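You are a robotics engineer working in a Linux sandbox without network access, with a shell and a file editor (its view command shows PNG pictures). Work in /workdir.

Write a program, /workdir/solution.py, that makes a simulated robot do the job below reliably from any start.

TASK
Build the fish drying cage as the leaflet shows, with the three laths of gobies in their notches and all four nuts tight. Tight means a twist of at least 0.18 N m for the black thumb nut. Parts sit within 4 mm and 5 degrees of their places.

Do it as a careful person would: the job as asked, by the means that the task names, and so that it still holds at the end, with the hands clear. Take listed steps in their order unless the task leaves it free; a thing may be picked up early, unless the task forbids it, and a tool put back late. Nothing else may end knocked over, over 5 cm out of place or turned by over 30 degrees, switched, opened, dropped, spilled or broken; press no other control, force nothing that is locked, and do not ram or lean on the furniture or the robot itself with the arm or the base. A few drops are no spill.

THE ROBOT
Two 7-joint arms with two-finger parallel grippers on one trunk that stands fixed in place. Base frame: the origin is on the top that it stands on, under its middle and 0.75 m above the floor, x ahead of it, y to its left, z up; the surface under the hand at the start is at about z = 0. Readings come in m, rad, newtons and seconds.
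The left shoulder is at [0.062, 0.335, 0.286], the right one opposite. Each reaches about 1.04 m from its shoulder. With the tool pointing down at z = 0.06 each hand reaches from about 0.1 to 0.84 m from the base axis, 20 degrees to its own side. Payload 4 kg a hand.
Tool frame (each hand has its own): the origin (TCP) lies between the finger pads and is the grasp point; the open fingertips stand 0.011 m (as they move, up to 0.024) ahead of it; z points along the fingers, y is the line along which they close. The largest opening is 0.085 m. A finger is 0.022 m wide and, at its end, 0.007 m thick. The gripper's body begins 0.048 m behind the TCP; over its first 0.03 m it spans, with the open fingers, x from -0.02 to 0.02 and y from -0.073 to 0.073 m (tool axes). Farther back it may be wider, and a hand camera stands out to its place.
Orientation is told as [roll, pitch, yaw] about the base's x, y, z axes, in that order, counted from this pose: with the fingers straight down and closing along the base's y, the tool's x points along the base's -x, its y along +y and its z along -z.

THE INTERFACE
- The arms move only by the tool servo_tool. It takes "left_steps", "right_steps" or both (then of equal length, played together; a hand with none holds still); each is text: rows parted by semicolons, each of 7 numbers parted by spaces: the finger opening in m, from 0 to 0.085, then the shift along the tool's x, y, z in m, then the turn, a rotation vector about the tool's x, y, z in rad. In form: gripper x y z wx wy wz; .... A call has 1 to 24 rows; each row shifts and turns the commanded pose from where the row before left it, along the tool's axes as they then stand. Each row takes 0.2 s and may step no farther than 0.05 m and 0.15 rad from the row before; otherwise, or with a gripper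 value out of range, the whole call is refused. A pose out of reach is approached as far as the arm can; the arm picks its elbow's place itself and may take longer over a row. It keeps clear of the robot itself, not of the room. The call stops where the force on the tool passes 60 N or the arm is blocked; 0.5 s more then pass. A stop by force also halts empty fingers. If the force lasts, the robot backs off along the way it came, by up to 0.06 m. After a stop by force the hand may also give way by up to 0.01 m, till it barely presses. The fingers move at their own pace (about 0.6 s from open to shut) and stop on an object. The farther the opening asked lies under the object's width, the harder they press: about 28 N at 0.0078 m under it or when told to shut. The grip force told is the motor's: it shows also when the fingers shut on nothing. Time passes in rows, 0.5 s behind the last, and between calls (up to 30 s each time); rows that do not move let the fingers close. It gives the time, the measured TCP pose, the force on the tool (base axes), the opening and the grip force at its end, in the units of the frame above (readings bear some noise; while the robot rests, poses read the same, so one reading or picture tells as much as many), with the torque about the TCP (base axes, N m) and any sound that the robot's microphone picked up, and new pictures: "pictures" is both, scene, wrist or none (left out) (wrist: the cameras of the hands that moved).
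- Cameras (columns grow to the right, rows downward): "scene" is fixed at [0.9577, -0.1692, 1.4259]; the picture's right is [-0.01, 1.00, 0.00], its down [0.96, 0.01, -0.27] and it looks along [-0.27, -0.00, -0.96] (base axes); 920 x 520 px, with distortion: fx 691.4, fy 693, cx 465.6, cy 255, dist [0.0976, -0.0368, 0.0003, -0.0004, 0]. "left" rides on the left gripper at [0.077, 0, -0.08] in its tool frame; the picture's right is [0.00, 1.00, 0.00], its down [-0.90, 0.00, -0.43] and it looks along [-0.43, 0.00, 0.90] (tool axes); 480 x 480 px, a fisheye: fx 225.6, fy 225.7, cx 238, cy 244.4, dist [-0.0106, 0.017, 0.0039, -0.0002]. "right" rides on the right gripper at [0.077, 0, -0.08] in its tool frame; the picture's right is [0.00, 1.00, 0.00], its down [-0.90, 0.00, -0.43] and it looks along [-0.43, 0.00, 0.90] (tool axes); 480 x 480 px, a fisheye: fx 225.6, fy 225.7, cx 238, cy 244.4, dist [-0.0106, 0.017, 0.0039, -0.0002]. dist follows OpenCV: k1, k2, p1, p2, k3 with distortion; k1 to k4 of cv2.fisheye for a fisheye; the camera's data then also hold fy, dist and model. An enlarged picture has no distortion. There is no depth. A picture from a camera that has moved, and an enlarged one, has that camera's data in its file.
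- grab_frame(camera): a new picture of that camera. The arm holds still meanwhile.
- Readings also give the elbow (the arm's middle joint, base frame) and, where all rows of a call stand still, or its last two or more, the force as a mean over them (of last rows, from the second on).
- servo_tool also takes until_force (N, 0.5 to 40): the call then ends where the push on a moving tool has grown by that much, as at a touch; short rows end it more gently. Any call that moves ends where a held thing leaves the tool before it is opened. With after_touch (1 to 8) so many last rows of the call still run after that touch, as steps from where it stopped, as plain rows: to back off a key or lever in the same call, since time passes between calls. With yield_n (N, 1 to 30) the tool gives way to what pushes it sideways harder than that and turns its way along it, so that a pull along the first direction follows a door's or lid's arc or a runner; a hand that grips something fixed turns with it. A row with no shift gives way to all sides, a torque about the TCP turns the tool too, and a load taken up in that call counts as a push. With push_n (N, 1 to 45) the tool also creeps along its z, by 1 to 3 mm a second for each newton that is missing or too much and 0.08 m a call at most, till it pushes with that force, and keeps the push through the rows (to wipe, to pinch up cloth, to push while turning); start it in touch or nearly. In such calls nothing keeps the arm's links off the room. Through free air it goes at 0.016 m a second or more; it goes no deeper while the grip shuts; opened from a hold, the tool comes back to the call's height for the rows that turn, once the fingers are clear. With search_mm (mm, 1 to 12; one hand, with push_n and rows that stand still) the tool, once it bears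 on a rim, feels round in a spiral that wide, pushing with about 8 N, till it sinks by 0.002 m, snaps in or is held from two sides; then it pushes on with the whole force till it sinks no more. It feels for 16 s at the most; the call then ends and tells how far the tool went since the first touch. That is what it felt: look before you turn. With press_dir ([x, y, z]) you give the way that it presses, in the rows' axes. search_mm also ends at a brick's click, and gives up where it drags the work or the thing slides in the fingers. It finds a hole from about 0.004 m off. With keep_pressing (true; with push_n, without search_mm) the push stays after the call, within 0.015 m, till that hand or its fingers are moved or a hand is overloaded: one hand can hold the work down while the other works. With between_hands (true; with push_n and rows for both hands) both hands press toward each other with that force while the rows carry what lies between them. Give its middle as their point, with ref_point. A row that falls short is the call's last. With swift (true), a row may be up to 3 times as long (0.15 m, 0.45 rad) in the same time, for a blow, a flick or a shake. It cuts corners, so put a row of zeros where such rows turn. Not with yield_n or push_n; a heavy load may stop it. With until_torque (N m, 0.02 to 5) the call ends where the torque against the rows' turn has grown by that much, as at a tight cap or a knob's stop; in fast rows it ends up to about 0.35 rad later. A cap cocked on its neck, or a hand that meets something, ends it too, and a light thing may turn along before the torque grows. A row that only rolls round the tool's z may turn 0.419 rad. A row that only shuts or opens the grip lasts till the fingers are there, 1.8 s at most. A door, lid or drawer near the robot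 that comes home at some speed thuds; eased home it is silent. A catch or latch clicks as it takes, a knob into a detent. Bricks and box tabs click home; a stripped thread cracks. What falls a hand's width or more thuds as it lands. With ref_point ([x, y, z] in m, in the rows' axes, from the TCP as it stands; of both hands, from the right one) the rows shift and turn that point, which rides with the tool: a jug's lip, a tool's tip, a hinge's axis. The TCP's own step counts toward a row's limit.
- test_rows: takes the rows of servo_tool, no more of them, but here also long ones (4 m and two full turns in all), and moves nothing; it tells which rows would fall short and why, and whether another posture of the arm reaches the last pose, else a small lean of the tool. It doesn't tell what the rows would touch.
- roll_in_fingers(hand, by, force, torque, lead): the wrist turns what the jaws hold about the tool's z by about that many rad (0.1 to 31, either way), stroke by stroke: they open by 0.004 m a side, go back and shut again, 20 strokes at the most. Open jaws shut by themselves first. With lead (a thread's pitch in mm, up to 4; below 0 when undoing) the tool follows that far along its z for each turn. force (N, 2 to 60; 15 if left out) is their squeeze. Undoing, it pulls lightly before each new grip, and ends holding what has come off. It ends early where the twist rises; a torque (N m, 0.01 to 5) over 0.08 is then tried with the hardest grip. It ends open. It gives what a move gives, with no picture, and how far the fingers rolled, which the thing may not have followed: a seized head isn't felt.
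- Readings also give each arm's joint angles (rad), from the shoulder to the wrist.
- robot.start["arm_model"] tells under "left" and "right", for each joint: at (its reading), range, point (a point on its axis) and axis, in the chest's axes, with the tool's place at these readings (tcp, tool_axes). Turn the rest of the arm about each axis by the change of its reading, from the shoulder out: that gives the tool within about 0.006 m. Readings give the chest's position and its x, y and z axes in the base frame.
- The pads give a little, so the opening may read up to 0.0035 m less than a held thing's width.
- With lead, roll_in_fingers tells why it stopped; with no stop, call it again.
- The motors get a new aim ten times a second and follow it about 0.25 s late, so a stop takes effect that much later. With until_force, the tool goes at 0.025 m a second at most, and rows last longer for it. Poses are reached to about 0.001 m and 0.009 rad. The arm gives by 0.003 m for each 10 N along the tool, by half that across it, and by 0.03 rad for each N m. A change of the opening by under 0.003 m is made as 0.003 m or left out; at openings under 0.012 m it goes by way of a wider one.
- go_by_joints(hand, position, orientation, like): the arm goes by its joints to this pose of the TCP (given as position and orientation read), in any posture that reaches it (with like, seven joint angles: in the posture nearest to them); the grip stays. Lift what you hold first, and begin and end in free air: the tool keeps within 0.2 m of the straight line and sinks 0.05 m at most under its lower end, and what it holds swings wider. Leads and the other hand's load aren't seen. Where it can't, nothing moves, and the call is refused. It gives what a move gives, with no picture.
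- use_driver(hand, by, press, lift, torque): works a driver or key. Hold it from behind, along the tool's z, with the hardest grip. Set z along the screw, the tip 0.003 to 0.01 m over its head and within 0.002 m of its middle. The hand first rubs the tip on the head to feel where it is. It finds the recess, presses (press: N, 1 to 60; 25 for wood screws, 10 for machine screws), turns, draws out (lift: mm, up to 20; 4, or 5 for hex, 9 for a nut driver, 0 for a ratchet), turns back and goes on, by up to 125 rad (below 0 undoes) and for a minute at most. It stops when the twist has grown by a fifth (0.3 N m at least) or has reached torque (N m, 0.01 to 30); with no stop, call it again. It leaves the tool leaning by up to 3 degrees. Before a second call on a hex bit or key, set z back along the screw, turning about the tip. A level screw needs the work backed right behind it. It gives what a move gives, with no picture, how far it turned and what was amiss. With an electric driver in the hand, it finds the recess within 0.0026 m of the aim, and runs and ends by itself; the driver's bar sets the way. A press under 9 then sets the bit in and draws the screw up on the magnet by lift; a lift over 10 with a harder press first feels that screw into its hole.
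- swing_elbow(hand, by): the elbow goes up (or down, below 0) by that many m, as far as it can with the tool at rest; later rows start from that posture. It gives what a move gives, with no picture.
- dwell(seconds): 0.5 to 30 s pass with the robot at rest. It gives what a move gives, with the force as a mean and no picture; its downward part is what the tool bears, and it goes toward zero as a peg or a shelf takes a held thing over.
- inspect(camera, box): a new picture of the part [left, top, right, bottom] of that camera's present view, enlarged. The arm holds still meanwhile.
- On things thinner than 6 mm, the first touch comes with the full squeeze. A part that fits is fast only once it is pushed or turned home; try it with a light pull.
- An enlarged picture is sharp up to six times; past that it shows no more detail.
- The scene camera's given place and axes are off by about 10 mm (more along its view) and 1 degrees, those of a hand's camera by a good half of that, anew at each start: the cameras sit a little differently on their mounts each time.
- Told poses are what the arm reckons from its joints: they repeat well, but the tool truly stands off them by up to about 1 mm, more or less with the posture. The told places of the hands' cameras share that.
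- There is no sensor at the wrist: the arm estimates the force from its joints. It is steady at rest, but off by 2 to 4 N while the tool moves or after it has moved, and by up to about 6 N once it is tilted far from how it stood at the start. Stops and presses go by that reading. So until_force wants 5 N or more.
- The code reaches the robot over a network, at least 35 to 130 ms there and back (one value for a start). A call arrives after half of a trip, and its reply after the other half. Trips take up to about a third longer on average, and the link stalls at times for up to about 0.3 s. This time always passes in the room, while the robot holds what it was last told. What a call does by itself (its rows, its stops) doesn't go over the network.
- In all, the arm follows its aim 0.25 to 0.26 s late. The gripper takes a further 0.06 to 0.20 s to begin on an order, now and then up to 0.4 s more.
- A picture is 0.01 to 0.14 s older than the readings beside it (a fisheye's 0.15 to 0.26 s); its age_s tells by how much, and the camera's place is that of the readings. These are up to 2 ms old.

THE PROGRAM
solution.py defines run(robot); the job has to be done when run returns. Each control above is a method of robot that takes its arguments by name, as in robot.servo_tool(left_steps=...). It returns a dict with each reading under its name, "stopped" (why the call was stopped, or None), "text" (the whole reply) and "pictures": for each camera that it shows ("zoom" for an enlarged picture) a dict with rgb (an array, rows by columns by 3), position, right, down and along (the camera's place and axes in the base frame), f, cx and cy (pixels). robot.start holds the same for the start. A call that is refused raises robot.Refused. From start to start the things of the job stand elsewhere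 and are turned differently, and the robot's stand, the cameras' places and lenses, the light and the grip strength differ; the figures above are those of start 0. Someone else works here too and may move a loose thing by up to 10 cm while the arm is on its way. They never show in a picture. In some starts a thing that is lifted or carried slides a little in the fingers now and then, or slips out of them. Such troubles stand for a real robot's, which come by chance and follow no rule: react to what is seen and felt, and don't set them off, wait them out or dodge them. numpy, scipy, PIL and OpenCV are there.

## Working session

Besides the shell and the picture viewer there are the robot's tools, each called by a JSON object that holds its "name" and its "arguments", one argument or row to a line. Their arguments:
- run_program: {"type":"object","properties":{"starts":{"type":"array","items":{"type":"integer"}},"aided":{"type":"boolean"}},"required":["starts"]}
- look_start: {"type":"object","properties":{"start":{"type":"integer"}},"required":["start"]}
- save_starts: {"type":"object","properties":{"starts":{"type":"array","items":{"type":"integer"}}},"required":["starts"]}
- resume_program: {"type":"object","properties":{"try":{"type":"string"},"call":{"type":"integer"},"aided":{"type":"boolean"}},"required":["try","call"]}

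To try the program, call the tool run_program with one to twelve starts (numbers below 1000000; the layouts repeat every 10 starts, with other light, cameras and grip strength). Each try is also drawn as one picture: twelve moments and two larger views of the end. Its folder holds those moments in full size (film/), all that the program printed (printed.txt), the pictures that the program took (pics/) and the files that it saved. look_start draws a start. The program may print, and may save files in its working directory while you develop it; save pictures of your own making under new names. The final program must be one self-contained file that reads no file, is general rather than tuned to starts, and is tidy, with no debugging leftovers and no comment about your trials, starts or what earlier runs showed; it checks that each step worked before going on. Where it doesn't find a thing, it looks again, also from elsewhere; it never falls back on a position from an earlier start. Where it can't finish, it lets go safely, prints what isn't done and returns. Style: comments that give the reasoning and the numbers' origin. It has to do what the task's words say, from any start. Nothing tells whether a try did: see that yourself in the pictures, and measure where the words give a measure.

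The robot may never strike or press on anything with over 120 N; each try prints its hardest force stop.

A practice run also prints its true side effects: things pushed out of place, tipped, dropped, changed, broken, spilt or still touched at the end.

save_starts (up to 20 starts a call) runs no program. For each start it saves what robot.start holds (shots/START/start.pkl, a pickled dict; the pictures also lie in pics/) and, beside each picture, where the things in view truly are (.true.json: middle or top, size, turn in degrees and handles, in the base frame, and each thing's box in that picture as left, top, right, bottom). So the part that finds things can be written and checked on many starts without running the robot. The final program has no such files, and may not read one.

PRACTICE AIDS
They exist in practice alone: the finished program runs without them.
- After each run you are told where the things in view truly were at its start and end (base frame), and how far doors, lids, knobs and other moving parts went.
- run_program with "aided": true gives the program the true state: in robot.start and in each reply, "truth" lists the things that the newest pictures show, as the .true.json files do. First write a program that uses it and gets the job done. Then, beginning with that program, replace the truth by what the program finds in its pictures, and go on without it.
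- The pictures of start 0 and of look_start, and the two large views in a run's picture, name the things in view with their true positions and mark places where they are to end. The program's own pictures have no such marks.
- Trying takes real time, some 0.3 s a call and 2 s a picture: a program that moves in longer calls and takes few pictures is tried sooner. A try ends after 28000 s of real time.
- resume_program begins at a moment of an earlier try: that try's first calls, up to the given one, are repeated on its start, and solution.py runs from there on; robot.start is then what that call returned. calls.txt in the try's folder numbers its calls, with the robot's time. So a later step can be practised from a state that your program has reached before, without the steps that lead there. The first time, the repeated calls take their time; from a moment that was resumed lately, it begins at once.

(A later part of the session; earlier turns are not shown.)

```bash
cd /workdir && cat src/30_vision.py src/40_search.py
```

```text
# ---------------------------------------------------------------- pictures, and fitting shapes to them

# A hand camera's place in its tool frame (task sheet; 0.445 rad is its tilt toward the fingers).
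MOUNT = shift(0.077, 0, -0.0797) @ turn(y=-0.4448) @ turn(z=PI / 2)


def camera_frame(picture):
    axes = np.array([picture["right"], picture["down"], picture["along"]], float).T
    return frame(picture["position"], Rotation.from_matrix(axes).as_matrix())


class View:
    """One picture, the camera that took it and where the hands stood at the time."""

    def __init__(self, picture, camera, hands):
        self.rgb = np.asarray(picture["rgb"])[..., :3].astype(np.float32)
        self.camera, self.hands, self.stance = camera, hands, hands.get(camera.parent)
        self.focal = np.array([picture["f"], picture.get("fy", picture["f"])])
        self.centre = np.array([picture["cx"], picture["cy"]])
        self.fisheye = picture["dist"] if picture.get("model") == "fisheye" else None

    def eye(self):
        return self.camera.place(self)

    def project(self, points):
        """Pixels of points given in the base frame."""
        x, y, z = apply(inverse(self.eye()), np.atleast_2d(points)).T
        if self.fisheye is None:
            scale = 1 / np.maximum(z, 1e-6)
        else:
            r = np.hypot(x, y) + 1e-12
            angle = np.arctan2(r, z)
            scale = angle * np.polyval([*self.fisheye[::-1], 1], angle ** 2) / r
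        return self.centre + self.focal * np.c_[x, y] * scale[:, None]

    def inside(self, pixels, margin=5):
        height, width = self.rgb.shape[:2]
        ok = ((pixels > margin) & (pixels < (width - 1 - margin, height - 1 - margin))).all(1)
        if self.fisheye is not None:  # the lens lights a circle a little wider than the picture
            ok &= np.linalg.norm(pixels - self.centre, axis=1) < 0.51 * width - margin
        return ok

    def colours(self, pixels):
        pixels = pixels.astype(np.float32)
        return cv2.remap(self.rgb, pixels[..., 0], pixels[..., 1], cv2.INTER_LINEAR, borderMode=cv2.BORDER_REPLICATE)

    def hidden(self, points, bodies):
        """Which points have a box of one of the bodies between them and the camera."""
        eye = self.eye()[:3, 3]
        covered = np.zeros(len(points), bool)
        length = np.linalg.norm(points - eye, axis=1)
        for body in bodies:
            shape, to_body = body.chain(self)[-1].shape, inverse(body.place(self))
            start, lens = apply(to_body, points), apply(to_body, eye)
            ray = unit(lens - start) + 1e-9
            near = np.flatnonzero(~covered & (np.linalg.norm(np.cross(shape.middle - start, ray), axis=1) < shape.reach))
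            # The boxes are shrunk by 0.4 mm, so that a body does not hide its own edges.
            a = (shape.boxes[:, 0] + 0.4 * MM - start[near, None]) / ray[near, None]
            b = (shape.boxes[:, 1] - 0.4 * MM - start[near, None]) / ray[near, None]
            enter, leave = np.minimum(a, b).max(2), np.maximum(a, b).min(2)
            covered[near] = ((enter < leave) & (leave > 0.8 * MM) & (enter < length[near, None])).any(1)
        return covered


class Contour:
    """The visible edge points of one body in one view, and the picture's edge strength across each."""

    STEP = 0.5  # pixels between the readings across an edge

    def __init__(self, view, body, blockers):
        self.view, self.body = view, body
        shape, T, eye = body.chain(view)[-1].shape, body.place(view), view.eye()[:3, 3]
        core = shape.points - shape.radius[:, None] * (shape.face_a + shape.face_b)
        sight = unit(apply(inverse(T), eye) - core)
        facing = np.c_[(shape.face_a * sight).sum(1), (shape.face_b * sight).sum(1)]
        # A rounded edge shows where the line of sight grazes it or, with both faces in view, in its middle.
        middle, grazed = unit(shape.face_a + shape.face_b), unit(np.cross(shape.tangent, sight))
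        grazed[(grazed * middle).sum(1) < 0] *= -1
        crease = facing.min(1) > 0
        points = apply(T, core + shape.radius[:, None] * np.where(crease[:, None], middle, grazed))
        pixels = view.project(points)
        along = (view.project(points + 0.1 * MM * shape.tangent @ T[:3, :3].T) - pixels) * 10
        stride = np.ceil(3 / (np.linalg.norm(along, axis=1) + 0.01))  # one point in 3 pixels is enough
        keep = np.flatnonzero(((facing.max(1) > 0.05) | ~middle.any(1)) & view.inside(pixels) & (shape.rank % stride == 0))
        keep = keep[~view.hidden(points[keep], blockers)]
        self.points, self.pixels, self.crease = points[keep], pixels[keep], crease[keep]
        self.along = unit(along[keep])
        self.across = np.c_[self.along[:, 1], -self.along[:, 0]]
        # How many pixels an edge moves across itself for each metre that it moves along x, y and z.
        self.gain = np.array([((view.project(self.points + 0.1 * MM * axis) - self.pixels) * self.across).sum(1)
                              for axis in np.eye(3)]).T / (0.1 * MM)
        self.scale = np.linalg.norm(self.gain, axis=1)
        # The points of one edge share their error (shading, blur), so an edge counts as 8 points at most;
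        # a crease between two faces of one colour is less sure than an outline.
        crowd = np.bincount(shape.edge_id[keep], minlength=1)[shape.edge_id[keep]]
        self.weight = np.minimum(1, 8 / np.maximum(crowd, 1)) * np.where(self.crease, 0.3, 1.0)

    def __len__(self):
        return len(self.points)

    def strength(self, span):
        """Offsets across the edges (pixels), and the colour gradient there (grey levels a pixel)."""
        offsets = np.arange(-np.ceil(span) - 3, np.ceil(span) + 3.1, self.STEP)
        track = self.pixels[:, None] + offsets[:, None] * self.across[:, None]
        colours = sum(self.view.colours(track + k * self.along[:, None]) for k in (-2, -1, 0, 1, 2)) / 5
        gradient = gaussian_filter1d(colours, 0.9 / self.STEP, axis=1, order=1, mode="nearest") / self.STEP
        return offsets, np.linalg.norm(gradient, axis=2)

    def nearest_edges(self, doubt):
        """For each point the likeliest edge within about doubt (m): its offset in pixels and its strength."""
        spread = np.clip(doubt * self.scale, 0.9, 25)
        offsets, g = self.strength(2.5 * spread.max())
        before, here, after = g[:, 2:-4], g[:, 3:-3], g[:, 4:-2]
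        odds = (here >= before) * (here > after) * np.sqrt(here) * np.exp(-0.5 * (offsets[3:-3] / spread[:, None]) ** 2)
        i, j = np.arange(len(g)), odds.argmax(1)
        bend = np.minimum(before[i, j] - 2 * here[i, j] + after[i, j], -1e-6)
        offset = offsets[3:-3][j] + self.STEP * 0.5 * (before[i, j] - after[i, j]) / bend
        return offset, here[i, j] * (odds[i, j] > 0.05)

    def sensitivity(self, link):
        """Pixels across each edge for a small shift and turn of one frame, along and about its own axes."""
        for owner, sign in ((self.body, 1), (self.view.camera, -1)):
            T = np.eye(4)
            for part in owner.chain(self.view):
                T = T @ part.pose
                if part is link:
                    yield sign * np.c_[self.gain @ T[:3, :3], np.cross(self.points - T[:3, 3], self.gain) @ T[:3, :3]]

    def jacobian(self, links):
        return np.hstack([sum(self.sensitivity(link), np.zeros((len(self), 6))) for link in links])


FAINT = 2.5  # grey levels a pixel; grain and soft shadows stay below this


def contours(views, bodies, blockers):
    found = (Contour(view, body, blockers) for view in views for body in bodies)
    return [c for c in found if len(c) > 3]


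def fit(views, bodies, freedom, blockers, doubts=(1.0, 0.5, 0.3)):
    """Moves frames until the bodies' edges lie on the pictures' edges.

    freedom gives for each frame how far it may be off (mm and mrad, along and about its own axes); doubts
    (mm) is how far from their expected place edges are sought, round by round.
    """
    links = list(freedom)
    first = [link.pose for link in links]
    stiffness = 1 / (np.concatenate([freedom[link] for link in links]) * MM + 1e-7) ** 2
    for doubt in doubts:
        rows = []
        for c in contours(views, bodies, blockers):
            offset, strength = c.nearest_edges(doubt * MM)
            # An edge is good to half a pixel and a shape to 0.15 mm.
            error = np.hypot(0.5, max(0.15, 0.3 * doubt) * MM * c.scale)
            weight = c.weight * np.clip(strength / FAINT - 1, 0, 1)
            rows.append(np.c_[c.jacobian(links) / error[:, None], offset / error, weight])
        if not rows:
            return
        table = np.vstack(rows)
        J, offset, weight = table[:, :-2], table[:, -2], table[:, -1]
        moved = np.concatenate([untwist(inverse(a) @ link.pose) for a, link in zip(first, links)])
        step = np.zeros(len(moved))
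        for tolerance in (3, 2, 1.5, 1, 1, 1):  # reweighting lets wrong matches drop out
            w = weight / (1 + ((offset - J @ step) / tolerance) ** 2)
            step = np.linalg.solve(J.T @ (w[:, None] * J) + np.diag(stiffness), J.T @ (w * offset) - stiffness * moved)
        for link, part in zip(links, step.reshape(-1, 6)):
            link.pose = link.pose @ twist(part)


def sweep(views, bodies, link, spans, blockers, step=0.7):
    """Tries a whole grid of poses of one frame and takes the best: it can't be caught by a nearby wrong edge.

    spans (mm and mrad) bound the grid, and step (mm) is about how far the edges move from one try to the next.
    """
    found = contours(views, bodies, blockers)
    if not found:
        return
    J = np.vstack([c.jacobian([link]) for c in found])
    scale = np.concatenate([c.scale for c in found])
    weight = np.concatenate([np.sqrt(c.weight) for c in found])
    spans = np.array(spans) * MM
    travel = spans * np.percentile(np.abs(J) / scale[:, None], 85, axis=0)
    counts = np.minimum(np.ceil(travel / (step * MM)), 16).astype(int)
    grid = np.array(list(itertools.product(*(np.arange(-n, n + 1) * s / max(n, 1) for n, s in zip(counts, spans)))))
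    reach = min((np.abs(J) @ spans).max(), 150)
    tables = []
    for c in found:
        g = np.clip(c.strength(reach)[1] / FAINT - 1, 0, 3) / 3
        g = maximum_filter1d(g, max(1, int(step * MM * np.median(c.scale) / c.STEP)), axis=1)
        tables.append(g - gaussian_filter1d(g, 4 * MM * np.median(c.scale) / c.STEP, axis=1))  # no gain from clutter
    table = np.vstack(tables)
    some = np.arange(0, len(J), int(np.ceil(len(J) / (600 if len(grid) < 1e5 else 250))))
    middle, scores = table.shape[1] // 2, []
    for chunk in np.array_split(grid, len(grid) // 2000 + 1):
        index = np.clip(np.rint(chunk @ J[some].T / Contour.STEP) + middle, 0, 2 * middle).astype(int)
        scores.append(table[some, index] @ weight[some])
    link.pose = link.pose @ twist(grid[np.concatenate(scores).argmax()])


def agreement(views, body, blockers):
    """The share of a body's visible outline that has an edge within 0.5 mm (or 1 pixel), and its point count."""
    hits = total = count = 0
    for c in contours(views, [body], blockers):
        offset, strength = c.nearest_edges(0.3 * MM)
        weight = np.sqrt(c.weight)
        hits += weight @ ((np.abs(offset) < np.maximum(1.0, 0.5 * MM * c.scale)) & (strength > FAINT))
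        total += weight.sum()
        count += len(c)
    return hits / max(total, 1e-9), count


def refit(views, body, link, spans, freedom, blockers, gain):
    """Fits a frame where it should be, and again after a sweep through the spans; returns the agreement.

    The swept pose is kept only if it agrees better by gain, since one viewpoint leaves depth vague.
    """
    first, results = link.pose, []
    for far in (False, True):
        link.pose = first
        if far:
            sweep(views, [body], link, spans, blockers, step=1.2)
        fit(views, [body], {link: freedom}, blockers, (1.0, 0.7, 0.5, 0.3))
        results.append((agreement(views, body, blockers)[0], link.pose))
    note("   refit %.2f %.2f" % (results[0][0], results[1][0]), *(untwist(inverse(first) @ T) * 1e3 for _, T in results))  # DEBUG
    share, link.pose = results[int(results[1][0] > results[0][0] + gain)]
    return share


# ---------------------------------------------------------------- finding parts

# Rough colours of the top faces as ranges of warmth, (red - blue) / (red + blue), and of brightness. The
# ranges are wide because every camera has its own cast; the edges tell the rest.
WOOD, PALE, BLACK = ((0.09, 1), (30, 255)), ((-0.25, 0.13), (100, 255)), ((-0.25, 0.22), (0, 130))
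SYMMETRY = {"nut": 0, "post": 2 * PI}  # the turn after which a top face looks the same; else half a turn


def top_outline(kind, rest):
    """The edge points and directions of the largest face that looks up when the part rests in this pose."""
    shape = SHAPES[kind]
    points, tangent = apply(rest, shape.points), shape.tangent @ rest[:3, :3].T
    faces = [face @ rest[:3, :3].T for face in (shape.face_a, shape.face_b)]
    up = np.maximum(faces[0][:, 2], faces[1][:, 2]) > 0.9
    levels = np.rint(points[:, 2] / MM)
    values, counts = np.unique(levels[up], return_counts=True)
    level = values[counts >= 0.8 * counts.max()].max()
    keep = up & (levels == level)
    inward = -np.where(faces[0][:, 2:] > 0.9, faces[1], faces[0])
    return points[keep], tangent[keep], inward[keep]


def coloured(kind, rgb):
    warmth, brightness = (rgb[..., 0] - rgb[..., 2]) / (rgb[..., 0] + rgb[..., 2] + 1), rgb.mean(-1)
    (cold, warm), (dark, bright) = {"roof": PALE, "nut": BLACK}.get(kind, WOOD)
    return (cold <= warmth) & (warmth <= warm) & (dark <= brightness) & (brightness <= bright)


def edge_field(flat, faint):
    """Edges as complex numbers of size up to 1 with twice their angle, so that their sign plays no part.

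    flat holds the logarithms of the colours; gradients under faint fade out.
    """
    gradient = cv2.Sobel(flat, -1, 1, 0) / 8 + 1j * cv2.Sobel(flat, -1, 0, 1) / 8
    return (gradient ** 2).sum(2) / ((np.abs(gradient) ** 2).sum(2) + faint ** 2)


def edge_map(views, xs, ys, z, blockers):
    """The views' edges laid on a level plane and averaged: only edges that lie in that plane add up."""
    def plane(every):
        x, y = np.meshgrid(xs[::every], ys[::every])
        return np.stack([x, y, 0 * x + z], -1)

    size, pitch = (len(xs), len(ys)), xs[1] - xs[0]
    total, weights = np.zeros(size[::-1], np.complex64), np.zeros(size[::-1], np.float32)
    fine, coarse = plane(1), plane(4)
    for view in views:
        spots, eye = coarse.reshape(-1, 3), view.eye()[:3, 3]
        steepness = np.clip(unit(eye - spots)[:, 2], 0, 1)
        weight = steepness ** 3 * (steepness > 0.5) * view.inside(view.project(spots)) * ~view.hidden(spots, blockers)
        weight = cv2.resize(cv2.erode(weight.reshape(coarse.shape[:2]).astype(np.float32), None), size)
        flat = np.log(view.colours(view.project(fine.reshape(-1, 3)).reshape(*size[::-1], 2)) + 20)
        total += weight * edge_field(cv2.GaussianBlur(flat, None, 0.8), 0.06)  # a step of about 10 % in brightness
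        weights += weight
    return total / (weights + 0.3)


def proposals(views, kind, rest, area, count, blockers):
    """The poses within an area (low and high x, y) where the outline of a part's top matches best."""
    points, tangent, _ = top_outline(kind, rest)
    radius = np.linalg.norm(points[:, :2], axis=1).max()
    pitch = 3 * MM if kind in ("base", "roof") else 1.5 * MM if radius < 0.03 else 2 * MM
    border = int(radius / pitch) + 2
    xs, ys = (np.arange(low - border * pitch, high + border * pitch, pitch) for low, high in zip(*area))
    edges = edge_map(views, xs, ys, points[0, 2], blockers)
    planes = np.ascontiguousarray(edges.real), np.ascontiguousarray(edges.imag)
    some = np.linspace(0, len(points) - 1, 44).astype(int)
    places, normals = points[some, :2] @ (1, 1j) / pitch, -(tangent[some, :2] @ (1, 1j)) ** 2
    height, width = len(ys) - 2 * border, len(xs) - 2 * border
    best, best_yaw = np.full((height, width), -1, np.float32), np.zeros((height, width), np.float32)
    period = SYMMETRY.get(kind, PI) if rest[2, 2] > 0.9 else 2 * PI
    for yaw in np.arange(0, period + 1e-6, 1.8 * pitch / radius):
        score = np.zeros_like(best)
        for place, normal in zip(np.round(places * np.exp(1j * yaw)), normals * np.exp(2j * yaw) / len(some)):
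            row, column = border + int(place.imag), border + int(place.real)
            for part, share in zip(planes, (normal.real, normal.imag)):
                cv2.scaleAdd(part[row:row + height, column:column + width], float(share), score, score)
        best_yaw[score > best] = yaw
        best = np.maximum(best, score)
    found = []
    for _ in range(count):
        row, column = np.unravel_index(best.argmax(), best.shape)
        yaw = float(best_yaw[row, column])
        if best[row, column] > 0.2:  # a part scores 0.5 to 0.8, a bare top 0
            found.append(shift(xs[column + border], ys[row + border]) @ turn(z=yaw) @ rest)
        reach = np.ptp(points[:, :2], axis=0) / 2 / pitch + 5
        cv2.ellipse(best, (int(column), int(row)), tuple(int(r) for r in reach), np.degrees(yaw), 0, 360, -1, -1)
    return found


def looks_right(views, body, blockers):
    """Whether the face that looks up has the colour of that kind of part."""
    T = body.place()
    points, _, inward = top_outline(body.kind, T)
    points = (points + 2.5 * MM * inward)[::5]
    colours = []
    for view in views:
        pixels = view.project(points)
        pixels = pixels[view.inside(pixels) & ~view.hidden(points, blockers)]
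        if len(pixels):
            colours.append(view.colours(pixels[None])[0])
    if not colours:
        return False
    red, green, blue = np.vstack(colours).T
    measured = np.percentile((red - blue) / (red + blue + 1), 70), np.median(red + green + blue) / 3
    ranges = {"roof": PALE, "nut": BLACK}.get(body.kind, WOOD)
    return all(low <= value <= high for value, (low, high) in zip(measured, ranges))


def overlap(a, b, margin=0.0):
    """Whether any box of one body reaches into a box of the other, by the separating axis test."""
    T = inverse(a.place()) @ b.place()
    if np.linalg.norm(apply(T, b.shape.middle) - a.shape.middle) > a.shape.reach + b.shape.reach + margin:
        return False
    own, other = np.eye(3), T[:3, :3].T
    axes = np.vstack([own, other, np.cross(own[:, None], other[None]).reshape(-1, 3)])
    axes = unit(axes[np.linalg.norm(axes, axis=1) > 0.05])
    spread_a = np.ptp(a.shape.boxes, axis=1) / 2 @ np.abs(own @ axes.T)
    spread_b = np.ptp(b.shape.boxes, axis=1) / 2 @ np.abs(other @ axes.T)
    apart = (a.shape.boxes.mean(1) @ axes.T)[:, None] - (apply(T, b.shape.boxes.mean(1)) @ axes.T)[None]
    return bool((np.abs(apart) < spread_a[:, None] + spread_b[None] + margin).all(2).any())


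def standing(body):
    """Whether a part is the right way up, to within the 0.3 rad that a panel can lean in its stand."""
    return body.place()[2, 2] > 0.95


def play_of(body, slide, spin, lift=0.0, tilt=0.0):
    """Bounds for a resting part's pose (mm and mrad), in level axes; a standing panel leans in its stand."""
    bounds = np.array([slide, slide, lift, tilt, tilt, spin], float)
    if body.kind == "nut" and abs(body.place()[2, 2]) > 0.95:
        bounds[5] = 0
    if "panel" in body.kind and standing(body):
        bounds[[1, 3]] = 2 * slide, 20 if lift else 45 * slide
    return bounds


SURE = 0.62  # a part agrees with 0.7 to 0.95 of its outline where it is, and with under 0.6 elsewhere


def lay_on(views, body, blockers, slide):
    """Fits a resting part that is known to within slide (mm); returns how well it then agrees."""
    spin = 30 * slide if body.kind == "post" and standing(body) else min(slide / body.shape.reach, 100)
    height, results = body.pose[2, 3], []
    for _ in range(3):  # a sweep holds only for small moves, so it is repeated from its result
        body.pose = raised(body.pose, height - body.pose[2, 3])
        level = Body("frame", shift(*body.pose[:3, 3]) @ turn(z=heading(body.pose)))
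        body.attach(level)
        sweep(views, [body], level, play_of(body, slide, spin), blockers, step=max(0.7, slide / 4))
        fit(views, [body], {level: play_of(body, slide, spin, 0.5, 3)}, blockers, (1.5, 1.0, 0.7, 0.5, 0.3))
        body.attach(None)
        share, count = agreement(views, body, blockers)
        results.append((share * (count >= 15), body.pose))
        if not 0.4 < share < 0.9:
            break
    share, body.pose = max(results, key=lambda result: result[0])
    return share


def still_there(views, body, blockers):
    """False only if enough of a part's place is in view and nothing like it is within 3 mm."""
    twin = Body(body.kind, body.place())
    blockers = [twin] + [other for other in blockers if other is not body]
    share, count = agreement(views, twin, blockers)
    note("   there %.2f" % share, count)  # DEBUG
    return count < 25 or share > 0.5 or lay_on(views, twin, blockers, 3) > 0.5


def find(views, kind, rest, area, count, known):
    """Up to count parts of a kind, best first, that stand clear of the known bodies."""
    hands = [body for body in known if body.kind == "hand"]
    rated = []
    for pose in proposals(views, kind, rest, area, count + 5, hands):
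        body = Part(kind, pose)
        if looks_right(views, body, known) and not any(overlap(body, other, -2 * MM) for other in known):
            share = lay_on(views, body, known + [body], 5)
            note("     ", kind, body.pose[:3, 3] * 1e3, round(share, 2))  # DEBUG
            rated.append((share, body))
    found = []
    for share, body in sorted(rated, key=lambda entry: -entry[0]):
        if share > SURE and len(found) < count and not any(overlap(body, other, -1 * MM) for other in known + found):
            found.append(body)
    return found
```

```bash
cd /workdir && cat src/45_stray.py src/50_arms.py
```

```text
# ---------------------------------------------------------------- finding a part that lies anyhow

class Chart:
    """The pictures from one place, projected on the table's plane, with the edges that border on one colour."""

    SIZE = 660  # pixels, one a millimetre

    def __init__(self, views, centre, kind, hands):
        self.eye, self.corner = views[0].eye()[:3, 3].astype(np.float32), (centre[:2] - self.SIZE / 2 * MM).astype(np.float32)
        spots = self.spots(np.stack(np.meshgrid(*[np.arange(self.SIZE)] * 2), -1))
        picture, seen = np.zeros(spots.shape, np.float32), np.zeros(spots.shape[:2], bool)
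        for view in sorted(views, key=lambda view: view.focal[0]):
            pixels = view.project(spots.reshape(-1, 3))
            inside = view.inside(pixels).reshape(seen.shape)
            picture[inside] = view.colours(pixels.reshape(*seen.shape, 2))[inside]
            seen |= inside
        coarse = spots[::6, ::6]
        fingers = views[0].hidden(coarse.reshape(-1, 3), hands).reshape(coarse.shape[:2])
        self.seen = cv2.erode(seen * np.kron(~fingers, np.ones((6, 6), np.uint8)), None, iterations=4)
        self.flat = cv2.GaussianBlur(np.log(picture + 20), None, 0.8)
        self.near = cv2.dilate(coloured(kind, cv2.blur(picture, (3, 3))).astype(np.uint8), None, iterations=4) * self.seen
        self.edges = (edge_field(self.flat, 0.04) * self.near).astype(np.complex64)

    def spots(self, pixels):
        return np.concatenate([self.corner + pixels * MM, 0 * pixels[..., :1]], -1)

    def cells(self, points):
        """The rows and columns at which points appear."""
        ray = points - self.eye
        place = (self.eye[:2] - self.corner - ray[..., :2] * self.eye[2] / np.minimum(ray[..., 2:], -0.02)) / MM
        place = np.clip(place + 0.5, 0, self.SIZE - 1).astype(int)
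        return place[..., 1], place[..., 0]

    def support(self, points, tangents):
        """How clearly an edge runs through each point in the given direction, from 0 to 1."""
        ray = points - self.eye
        way = tangents[..., :2] * ray[..., 2:] - ray[..., :2] * tangents[..., 2:]
        x, y, edge = way[..., 0], way[..., 1], self.edges[self.cells(points)]
        return np.maximum((edge.real * (y * y - x * x) - edge.imag * 2 * x * y) / (x * x + y * y + 1e-9), 0)

    def segments(self):
        """The rays to both ends of every straight edge of 20 mm or more, in brightness or in hue."""
        found = []
        for plane in (80 * self.flat.mean(2) - 220, 128 + 120 * (self.flat[..., 0] - self.flat[..., 2])):
            lines = cv2.createLineSegmentDetector().detect(np.clip(plane, 0, 255).astype(np.uint8))[0]
            found += [] if lines is None else list(lines.reshape(-1, 2, 2))
        ends = self.spots(np.reshape(found, (-1, 2, 2)))
        keep = (np.linalg.norm(ends[:, 1] - ends[:, 0], axis=1) > 0.02) & (self.near[self.cells(ends.mean(1))] > 0)
        return ends[keep] - self.eye


class Scene:
    """Charts of one spot from several places, and the space that the known parts leave free."""

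    CELL, CELLS = 2 * MM, np.array([330, 330, 150])

    def __init__(self, views, centre, kind, known):
        hands = [body for body in known if body.kind == "hand"]
        stations = itertools.groupby(views, key=lambda view: view.stance)
        self.charts = [Chart(list(group), centre, kind, hands) for _, group in stations]
        self.kind, self.corner = kind, np.r_[self.charts[0].corner, -4 * MM].astype(np.float32)
        self.space = np.pad(np.ones(self.CELLS - 2, bool), 1)
        for body in known:
            for low, high in body.shape.boxes if body not in hands else ():
                grid = np.stack(np.meshgrid(*(np.arange(a - 0.5 * MM, b + 1.2 * MM, 1.2 * MM) for a, b in zip(low, high))), -1)
                self.space[self.cells(apply(body.place(), grid))] = False

    def cells(self, points):
        return tuple(np.moveaxis(np.clip((points - self.corner) / self.CELL, 0, self.CELLS - 1).astype(int), -1, 0))

    def support(self, points, tangents):
        return sum(chart.support(points, tangents) for chart in self.charts) / len(self.charts) * self.space[self.cells(points)]

    def lines(self, longest, count):
        """The clearest straight edges in space that belong to no known part, as pairs of ends."""
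        found, rays = [], [chart.segments() for chart in self.charts]
        for (a, own), (b, other) in itertools.permutations(zip(self.charts, rays), 2):
            # An edge's ends are where its rays meet the plane through its image in another chart.
            normals = np.cross(other[:, 0], other[:, 1])
            depth = (normals @ (b.eye - a.eye))[None, :, None] / (np.einsum("iek,jk->ije", own, normals) + 1e-12)
            i, j = np.nonzero(((depth > 0.25) & (depth < 1.01)).all(2))
            ends = a.eye + depth[i, j, :, None] * own[i]
            between = np.cross(ends.mean(1) - b.eye, other[j].transpose(1, 0, 2))
            found.append(ends[(between[0] * between[1]).sum(1) < 0])
        ends = np.vstack(found).astype(np.float32)
        way = ends[:, 1:] - ends[:, :1]
        length = np.linalg.norm(way[:, 0], axis=1)
        clear = self.support(ends[:, :1] + np.linspace(0.05, 0.95, 12, dtype=np.float32)[:, None] * way, way).mean(1)
        merit = (clear - 0.25) * np.sqrt(length) * (length > 0.02) * (length < longest + 0.01)
        lines = []
        while len(lines) < count and merit.max(initial=0) > 0:
            start, end = ends[merit.argmax()]
            lines.append((start, end))
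            # Copies of it drop out and its neighbours count for less, so that every thing in view gets its turn.
            aside = np.linalg.norm(np.cross(ends - start, unit(end - start)), axis=2).max(1)
            abreast = np.linalg.norm(ends.mean(1) - (start + end) / 2, axis=1) < np.linalg.norm(end - start) / 2
            merit[abreast] *= np.select([aside < 3 * MM, aside < 25 * MM], [0, 0.8], 1)[abreast]
        return lines

    def dark_spots(self, count):
        """The places in space that are darker than their surroundings in most charts, over a nut's breadth."""
        heights, layers = np.arange(0.008, 0.2, 0.005), []
        spots = self.charts[0].spots(np.stack(np.meshgrid(*[np.arange(0, Chart.SIZE, 3)] * 2), -1))
        shades = [np.where(chart.seen, chart.flat.mean(2), np.median(chart.flat)) for chart in self.charts]
        for height in heights:
            shade = np.median([s[chart.cells(spots + (0, 0, height))] for s, chart in zip(shades, self.charts)], axis=0)
            layers.append(cv2.GaussianBlur(shade, None, 6) - cv2.GaussianBlur(shade, None, 2.5))
        places = spots + heights[:, None, None, None] * (0, 0, 1)
        darkness = np.array(layers) * self.space[self.cells(places)]
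        peaks = np.where(darkness == maximum_filter(darkness, (5, 7, 7)), darkness, 0)
        return places.reshape(-1, 3)[np.argsort(-peaks, axis=None)[:count]]

    def rate(self, poses, count):
        """The mean support for so many of a part's edge points, in each of these poses."""
        shape, scores = FALLEN[self.kind], []
        some = np.linspace(0, len(shape.points) - 1, count).astype(int)
        points, tangents, *faces = (v[some].astype(np.float32) for v in (shape.points, shape.tangent, shape.face_a, shape.face_b))
        for T in np.array_split(poses.astype(np.float32), len(poses) * count // 50000 + 1):
            axes, origin = T[:, :3, :3].transpose(0, 2, 1), T[:, None, :3, 3]
            places, ways = points @ axes + origin, tangents @ axes
            free, total, shown = self.space[self.cells(places)], 0, 0
            for chart in self.charts:
                lens = ((chart.eye - origin) @ T[:, :3, :3])[:, 0]
                facing = np.maximum(*(lens @ face.T - (points * face).sum(1) for face in faces)) > 0
                total, shown = total + (chart.support(places, ways) * facing * free).sum(1), shown + facing.sum(1)
            scores.append(total / shown)
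        return np.concatenate(scores)

    def best(self, poses, count, points):
        poses = poses[(poses[:, 2, :3] @ SHAPES[self.kind].corners.T + poses[:, 2, 3:]).min(1) > -0.015]
        return poses[np.argsort(-self.rate(poses, points))[:count]] if len(poses) else poses

    def candidates(self):
        """Likely poses of a part, best first."""
        shape, random = FALLEN[self.kind], np.random.default_rng(0)
        centred = shift(*shape.middle)
        if self.kind == "nut":
            turns = motions(0, Rotation.random(150, 0).as_rotvec()) @ inverse(centred)
            guesses = [shift(*spot) @ turns for spot in self.dark_spots(25)]
        else:
            guesses = [poses_on(shape, *line) for line in self.lines(np.ptp(shape.corners, axis=0).max(), 50)]
        poses = np.vstack([np.zeros((0, 4, 4))] + [self.best(self.best(group, 200, 24), 4, 96) for group in guesses])
        if not len(poses):
            return poses
        for spread in (4, 3, 2, 2, 1.5, 1, 1, 0.7):  # mm; each pose climbs by trying small changes
            changes = random.normal(size=(2, 50, 3)) * spread * MM * (random.random((2, 50, 3)) < 0.5)
            changes[:, 0] = 0
            tries = poses[:, None] @ (centred @ motions(changes[0], changes[1] / turning_radii(shape)) @ inverse(centred))
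            scores = self.rate(tries.reshape(-1, 4, 4), 96).reshape(len(poses), -1)
            keep = np.argsort(-scores.max(1))[:max(24, len(poses) * 2 // 3)]
            poses = tries[keep, scores.argmax(1)[keep]]
        note("   cands", scores.max(1)[keep][:8] * 100)  # DEBUG
        return poses


def turning_radii(shape):
    """How far a shape's edges lie from each of its axes."""
    return np.array([np.linalg.norm(np.cross(shape.points - shape.middle, axis), axis=1).max() for axis in np.eye(3)])


def frame_on(start, end):
    """A frame at one end of a line, with its z toward the other."""
    z = unit(end - start)
    x = unit(np.cross(z, np.eye(3)[np.abs(z).argmin()]))
    return frame(start, np.c_[x, np.cross(z, x), z])


def poses_on(shape, start, end):
    """All poses that lay a long edge of the shape along a line, flush at one end, rolled in steps of 3 mm."""
    poses = [np.zeros((0, 4, 4))]
    for edge in np.flatnonzero(np.bincount(shape.edge_id) > max(60, np.linalg.norm(end - start) / MM - 12)):
        ends = shape.points[shape.edge_id == edge][[0, -1]]
        radius = np.linalg.norm(np.cross(shape.points - ends[0], unit(ends[1] - ends[0])), axis=1).max()
        rolls = motions(0, np.arange(0, 2 * PI, 3 * MM / radius)[:, None] * (0, 0, 1))
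        poses += [frame_on(*line) @ rolls @ inverse(frame_on(*own)) for line in ((start, end), (end, start)) for own in (ends, ends[::-1])]
    return np.vstack(poses)


def look_alikes(kind):
    """The turns after which a part fills nearly the same space."""
    if kind == "post":
        return [about_middle(kind, 0, 0, k * PI / 2) for k in range(4)]
    if kind == "lath":
        return [shift(z=0.5 * MM) @ turn(x=k * PI / 2) @ shift(z=-0.5 * MM) for k in range(4)]
    middle = {"nut": 10.2, "roof": ROOF_THICKNESS / 2}.get(kind, PANEL_HEIGHT / 2) * MM
    return [np.eye(4), shift(z=2 * middle) @ turn(x=PI)][:1 if kind == "short panel" else 2]


def leanings(part):
    """The poses to which a push may have tipped a panel in its stand."""
    if "panel" not in part.kind:
        return []
    upright = shift(*part.pose[:3, 3]) @ turn(z=heading(part.pose))
    # The slot is 30 mm deep, and the panel tips about its middle.
    return [upright @ shift(z=15 * MM) @ turn(x=lean) @ shift(z=-15 * MM) for lean in np.arange(-0.16, 0.17, 0.04)]


FOUND = 0.72  # seen from all round, a part agrees with 0.75 to 0.95 of its outline, and clutter with under 0.7


def best_fit(views, kind, poses, known):
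    """Fits a part from each of these poses; returns the agreement and the pose of the one that explains most edges."""
    results, stances = [(-np.inf, 0.0, None)], {view.stance: view.stance.pose for view in views}
    for pose in poses:
        middle = Body("frame", pose @ shift(*SHAPES[kind].middle))
        body = Body(kind, shift(*-SHAPES[kind].middle), middle, FALLEN[kind])
        # From all round, the told poses disagree by about 1 mm on the table, so they give a little too.
        freedom = {middle: np.r_[3, 3, 3, 3 / turning_radii(body.shape)], **dict.fromkeys(stances, (0, 0, 0, 1, 1, 0))}
        fit(views, [body], freedom, known + [body], (1.5, 1.0, 0.7, 0.5, 0.3))
        if kind == "nut" and abs(middle.pose[2, 2]) > 0.99:  # it is too small to show that it lies flat
            middle.pose = shift(*middle.pose[:3, 3]) @ turn(x=PI * (middle.pose[2, 2] < 0))
        sunk = apply(body.place(), body.shape.points)[:, 2].min() < -4 * MM
        # The boxes fill the bores, so a part on a rod seems to reach into the base.
        if not sunk and not any(overlap(body, other, -2.5 * MM) for other in known if other.kind not in ("hand", "base")):
            body.shape = SHAPES[kind]
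            share, count = agreement(views, body, known + [body])
            # By chance alone, a third of the points meet an edge.
            results.append((count * (share - 0.35), share * min(count / 100, 1), body.place()))
        for stance, told in stances.items():
            stance.pose = told
    note("   fits", [(round(r[0]), round(r[1] * 100)) for r in results[1:]])  # DEBUG
    return max(results, key=lambda result: result[0])[1:]


def find_stray(views, centre, kind, known, guesses=()):
    """The agreement and pose of the likeliest part of a kind that is not yet known, however it lies."""
    distinct = []
    for pose in [*guesses, *Scene(views, centre, kind, known).candidates()]:
        corners = apply(pose, SHAPES[kind].corners)
        if len(distinct) < 8 and all(np.linalg.norm(corners[:, None] - other, axis=2).min(1).max() > 3 * MM for _, other in distinct):
            distinct.append((pose, corners))
    share, pose = best_fit(views, kind, [pose for pose, _ in distinct], known)
    return best_fit(views, kind, [pose @ T for T in look_alikes(kind)], known) if share else (share, pose)


# ---------------------------------------------------------------- arms

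# Elbow up, forearm and upper arm in one upright plane, the wrist's roll in the middle of its range. With the
# fingers down that is at a yaw of 180 degrees, with the camera on the far side.
POSTURE = np.array([0, 0.5, 0, 1.4, 0, 1.3, 0])
WIDE = 0.085
EMPTY_CLEARANCE = 0.25  # the TCP's height at which empty fingers pass over everything
LOOKOUT = 0.33  # the TCP's height for looking round, also with a part in the hand


class Trouble(Exception):
    """A step did not work out."""


class Hand(Body):
    """A gripper: its measured pose, the pose it was last sent to, its camera and its arm's kinematics."""

    def __init__(self, name, start):
        super().__init__("hand", np.eye(4), shape=gripper_shape(WIDE))
        self.name, self.side, self.grip = name, 1 if name == "left" else -1, WIDE
        self.load = None  # the Hold of what it carries
        model, chest = start["arm_model"][name], frame(start["chest position"], np.array(start["chest axes"]).T)
        self.zero, self.limits = np.array(model["at"]), np.array(model["range"])
        self.pivots, self.axes = apply(chest, model["point"]), unit(np.array(model["axis"]) @ chest[:3, :3].T)
        self.tool_at_zero = chest @ frame(model["tcp"], np.array(model["tool_axes"]).T)
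        self.shoulder = self.pivots[1]
        self.update(start)
        self.aim = self.pose
        # The camera's told place differs from the task sheet's only where that exceeds one reading's noise.
        off = untwist(inverse(self.pose @ MOUNT) @ camera_frame(start["pictures"][name]))
        self.told = MOUNT @ twist(off * (np.abs(off) > np.array([2, 2, 1, 8, 8, 8]) * MM))
        self.camera = Body("camera", self.told, self)

    def update(self, reply):
        def reading(key):
            return np.array(reply[f"{self.name}_{key}"], float)

        self.pose = frame(reading("position"), Rotation.from_euler("xyz", reading("orientation")).as_matrix()) @ DOWN
        self.force, self.moment, self.joints = reading("force"), reading("moment"), reading("joint angles")
        self.opening, self.squeeze = float(reading("opening")), float(reading("gripper_force"))
        self.shape = gripper_shape(self.opening)

    def bearing(self, pose):
        """The direction from the shoulder to a pose, seen from above."""
        return np.arctan2(*(pose[:2, 3] - self.shoulder[:2])[::-1])

    def forward(self, joints):
        """The tool's pose at these joint angles, and a point on each joint's axis with its direction."""
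        T, points, axes = np.eye(4), [], []
        for pivot, axis, angle in zip(self.pivots, self.axes, joints - self.zero):
            points.append(apply(T, pivot))
            axes.append(T[:3, :3] @ axis)
            T = T @ shift(*pivot) @ turn(*(axis * angle)) @ shift(*-pivot)
        return T @ self.tool_at_zero, np.array(points), np.array(axes)

    def posture_for(self, target, any_roll=False):
        """Joint angles near POSTURE that put the tool at a pose, or None if it is out of reach."""
        q = POSTURE.copy()
        bearing = self.bearing(target)
        q[0], q[6] = -self.side * bearing, -self.side * wrap(heading(target) - bearing)
        # The elbow keeps 0.3 rad from straight, where the arm could no longer correct outward.
        margin = np.array([0.1, 0.1, 0.1, 0.1, 0.1, 0.06, -PI if any_roll else 0.35])
        low, high = self.limits[:, 0] + margin + (0, 0, 0, 0.17, 0, 0, 0), self.limits[:, 1] - margin
        for _ in range(40):
            T, points, axes = self.forward(q)
            miss = np.r_[target[:3, 3] - T[:3, 3], 0.3 * Rotation.from_matrix(target[:3, :3] @ T[:3, :3].T).as_rotvec()]
            if np.linalg.norm(miss) < 0.5 * MM:
                return q
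            J = np.c_[np.cross(axes, T[:3, 3] - points), 0.3 * axes].T
            step = J.T @ np.linalg.solve(J @ J.T + 2e-4 * np.eye(6), miss)
            q = np.clip(q + step * min(1, 0.4 / np.abs(step).max()), low, high)
        return None

    def within_reach(self, target):
        """The pose, with the fingers leaning outward, and then drawn inward, as little as the arm needs to get there."""
        out = unit(target[:2, 3] - self.shoulder[:2])
        for lean, back in [(lean, 0) for lean in (0, 0.1, 0.2, 0.3, 0.45)] + [(0.3, back) for back in (0.04, 0.08, 0.12, 0.2)]:
            pose = shift(*-back * out) @ frame(target[:3, 3], turn(lean * out[1], -lean * out[0])[:3, :3] @ target[:3, :3])
            if self.posture_for(pose, any_roll=True) is not None:
                return pose
        return target

    def poses_along(self, targets, stride):
        """The pose after each row on straight lines through the targets, easing in and out of every leg."""
        poses, here = [], self.aim
        for target in targets:
            yaws = [0, 0]
            if np.linalg.norm(untwist(inverse(here) @ target)[3:]) > 0.6:
                # A large turn is counted so that the wrist never rolls through the end of its range.
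                wound = -self.side * self.joints[6] / 2 if np.allclose(here[:3, :3], self.aim[:3, :3], atol=0.3) else 0
                yaws = [self.bearing(T) + near + wrap(heading(T) - self.bearing(T) - near) for T, near in ((here, wound), (target, 0))]
            leans = [turn(z=-yaw) @ frame(axes=T[:3, :3]) for yaw, T in zip(yaws, (here, target))]
            lean = untwist(inverse(leans[0]) @ leans[1])[3:]
            way = target[:3, 3] - here[:3, 3]
            rows = max(np.linalg.norm(way) / stride, (abs(yaws[1] - yaws[0]) + np.linalg.norm(lean)) / 0.145, 1e-3)
            speed = np.ones(int(np.ceil(rows))) if rows <= 2 else np.r_[0.5, np.ones(int(np.ceil(rows)) - 1), 0.5]
            for s in np.cumsum(speed) / speed.sum():
                poses.append(shift(*(here[:3, 3] + s * way)) @ turn(z=yaws[0] + s * (yaws[1] - yaws[0])) @ leans[0] @ turn(*(s * lean)))
            here = target
        return poses

    def steps(self, poses):
        """servo_tool's text for these poses; the last of them becomes the aim."""
        rows = []
        for pose in poses:
            rows.append(" ".join(f"{v:.6f}" for v in (self.grip, *untwist(inverse(self.aim) @ pose))))
            self.aim = pose
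        return "; ".join(rows)


class Rig:
    """The robot's calls, with the hands' state kept up to date."""

    def __init__(self, robot):
        self.robot = robot
        self.hands = [Hand(name, robot.start) for name in ("left", "right")]
        self.lenses = {hand: robot.start["pictures"][hand.name] for hand in self.hands}
        self.standing = {}

    def count(self):  # DEBUG
        return "#%d" % self.robot.__dict__.get("i", len(self.robot.log) - 1)  # DEBUG

    def other(self, hand):
        return self.hands[hand is self.hands[0]]

    def call(self, control, **arguments):
        try:
            reply = getattr(self.robot, control)(**arguments)
        except self.robot.Refused as refusal:
            raise Trouble(f"{control} was refused: {refusal}") from refusal
        for hand in self.hands:
            if f"{hand.name}_position" in reply:
                hand.update(reply)
                self.standing.pop(hand, None)
        return reply

    def check(self, stopped):
        """Any stop but the touch that was asked for is trouble, and so is a hand that has lost its load."""
        for hand in self.hands:
            if hand.load and not hand.load.grasp.holds(hand):
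                part, hand.grip, hand.load = hand.load.part, hand.load.grasp.opening, None
                part.lose()
                raise Trouble(f"the {part.kind} slipped out of the {hand.name} hand")
        if stopped and "as much as was asked" not in stopped:
            raise Trouble(stopped)

    def play(self, paths, **options):
        """Runs the hands through their poses together. Returns whether they met the touch that was asked for."""
        count = max(map(len, paths.values()))
        for first in range(0, count, 24):
            steps = {f"{hand.name}_steps": hand.steps((poses + poses[-1:] * count)[first:min(first + 24, count)])
                     for hand, poses in paths.items()}
            reply = self.call("servo_tool", **steps, **options)
            stopped = reply["stopped"] or "out of reach" in reply["text"] and "a pose is out of reach"
            for hand in paths if stopped else ():
                hand.aim = hand.pose
            self.check(stopped)
            if stopped:
                return True
        return False

    def move(self, hand, *targets, stride=0.045, rest=0, **options):
        """Straight lines through the targets; rest adds rows in which the arm comes to a standstill."""
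        poses = hand.poses_along(targets, stride)
        return self.play({hand: poses + poses[-1:] * rest}, **options)

    def travel(self, hand, target, height=EMPTY_CLEARANCE, rest=2):
        """Up to a safe height, across, and down."""
        up, over = (hand.within_reach(raised(T, max(height - T[2, 3], 0))) for T in (hand.aim, target))
        if abs(hand.joints[2]) > 0.9:  # left to itself the elbow sinks sideways, toward the things on the table
            self.move(hand, up)
            self.check(self.call("swing_elbow", hand=hand.name, by=0.3)["stopped"])
            note("   elbow", hand.joints * 100)  # DEBUG
        # Empty fingers that lean far are set straight for a large turn, in which they might lean out of reach.
        turning = not hand.load and np.linalg.norm(untwist(inverse(up) @ over)[3:]) > 0.6
        straight = [hand.within_reach(straightened(T)) for T in (up, over) if turning and T[2, 2] > -0.88]
        self.move(hand, up, *straight, over, target, rest=rest)

    def park(self, hand):
        pose = looking_down(0.42, hand.side * 0.58, LOOKOUT + 0.07 * bool(hand.load), PI)
        if np.linalg.norm(hand.aim[:3, 3] - pose[:3, 3]) > 0.01:
            self.travel(hand, pose, pose[2, 3] if hand.load else EMPTY_CLEARANCE, rest=0)

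    def take_posture(self, hand, pose):
        """Goes by the joints, for turns that the wrist cannot follow in a straight line. Only for high up."""
        R, like = pose @ DOWN, hand.posture_for(pose)
        like = POSTURE if like is None else like
        yaw = np.arctan2(R[1, 0], R[0, 0])
        R = turn(z=-yaw) @ R
        orientation = [float(a) for a in (np.arctan2(-R[1, 2], R[1, 1]), np.arctan2(-R[2, 0], R[0, 0]), yaw)]
        try:
            reply = self.call("go_by_joints", hand=hand.name, position=pose[:3, 3].tolist(), orientation=orientation, like=like.tolist())
        except Trouble:  # it found no way; rows can trace the curve that turning all joints evenly would give
            self.move(hand, *[hand.forward(joints)[0] for joints in np.linspace(hand.joints, like, 12)[1:-1]], pose, rest=2)
            return
        hand.aim = hand.pose if reply["stopped"] else pose
        self.check(reply["stopped"])

    def feel(self, hand):
        """Feels round for a hole under the part in a hand; the pictures have to tell what came of it."""
        self.call("servo_tool", **{f"{hand.name}_steps": hand.steps([hand.aim] * 2)}, push_n=8, search_mm=4)
        hand.aim = hand.pose
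        self.check(None)

    def set_grip(self, hand, opening):
        hand.grip = opening
        self.play({hand: [hand.aim]})
        self.play({hand: [hand.aim]})

    def view(self, hand, picture):
        # Joint readings come in steps of 0.1 degree; the camera's told place gives the tool's pose more finely.
        for each in self.hands:
            self.standing.setdefault(each, Body("hand", each.pose, shape=each.shape))
        hand.pose = self.standing[hand].pose = camera_frame(picture) @ inverse(hand.told)
        return View(picture, hand.camera, dict(self.standing))

    def look(self, hand):
        return self.view(hand, self.call("grab_frame", camera=hand.name)["pictures"][hand.name])

    def zoom(self, hand, points, margin=6 * MM):
        """An enlarged picture of these points with a margin round them; None if they are out of sight."""
        whole = View(self.lenses[hand], hand.camera, {})
        points = np.atleast_2d(points)
        pixels = whole.project(points)
        pixels = pixels[whole.inside(pixels, 0)]
        if not len(pixels):
            return None
        low, high = pixels.min(0), pixels.max(0)
        distance = np.linalg.norm(points - whole.eye()[:3, 3], axis=1).min()
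        half = np.clip((high - low).max() / 2 + whole.focal[0] * margin / distance, 35, 100)
        size = whole.rgb.shape[0]
        middle = np.clip((low + high) / 2, half, size - half)
        box = [int(v) for v in np.r_[middle - half, middle + half]]
        return self.view(hand, self.call("inspect", camera=hand.name, box=box)["pictures"]["zoom"])
```

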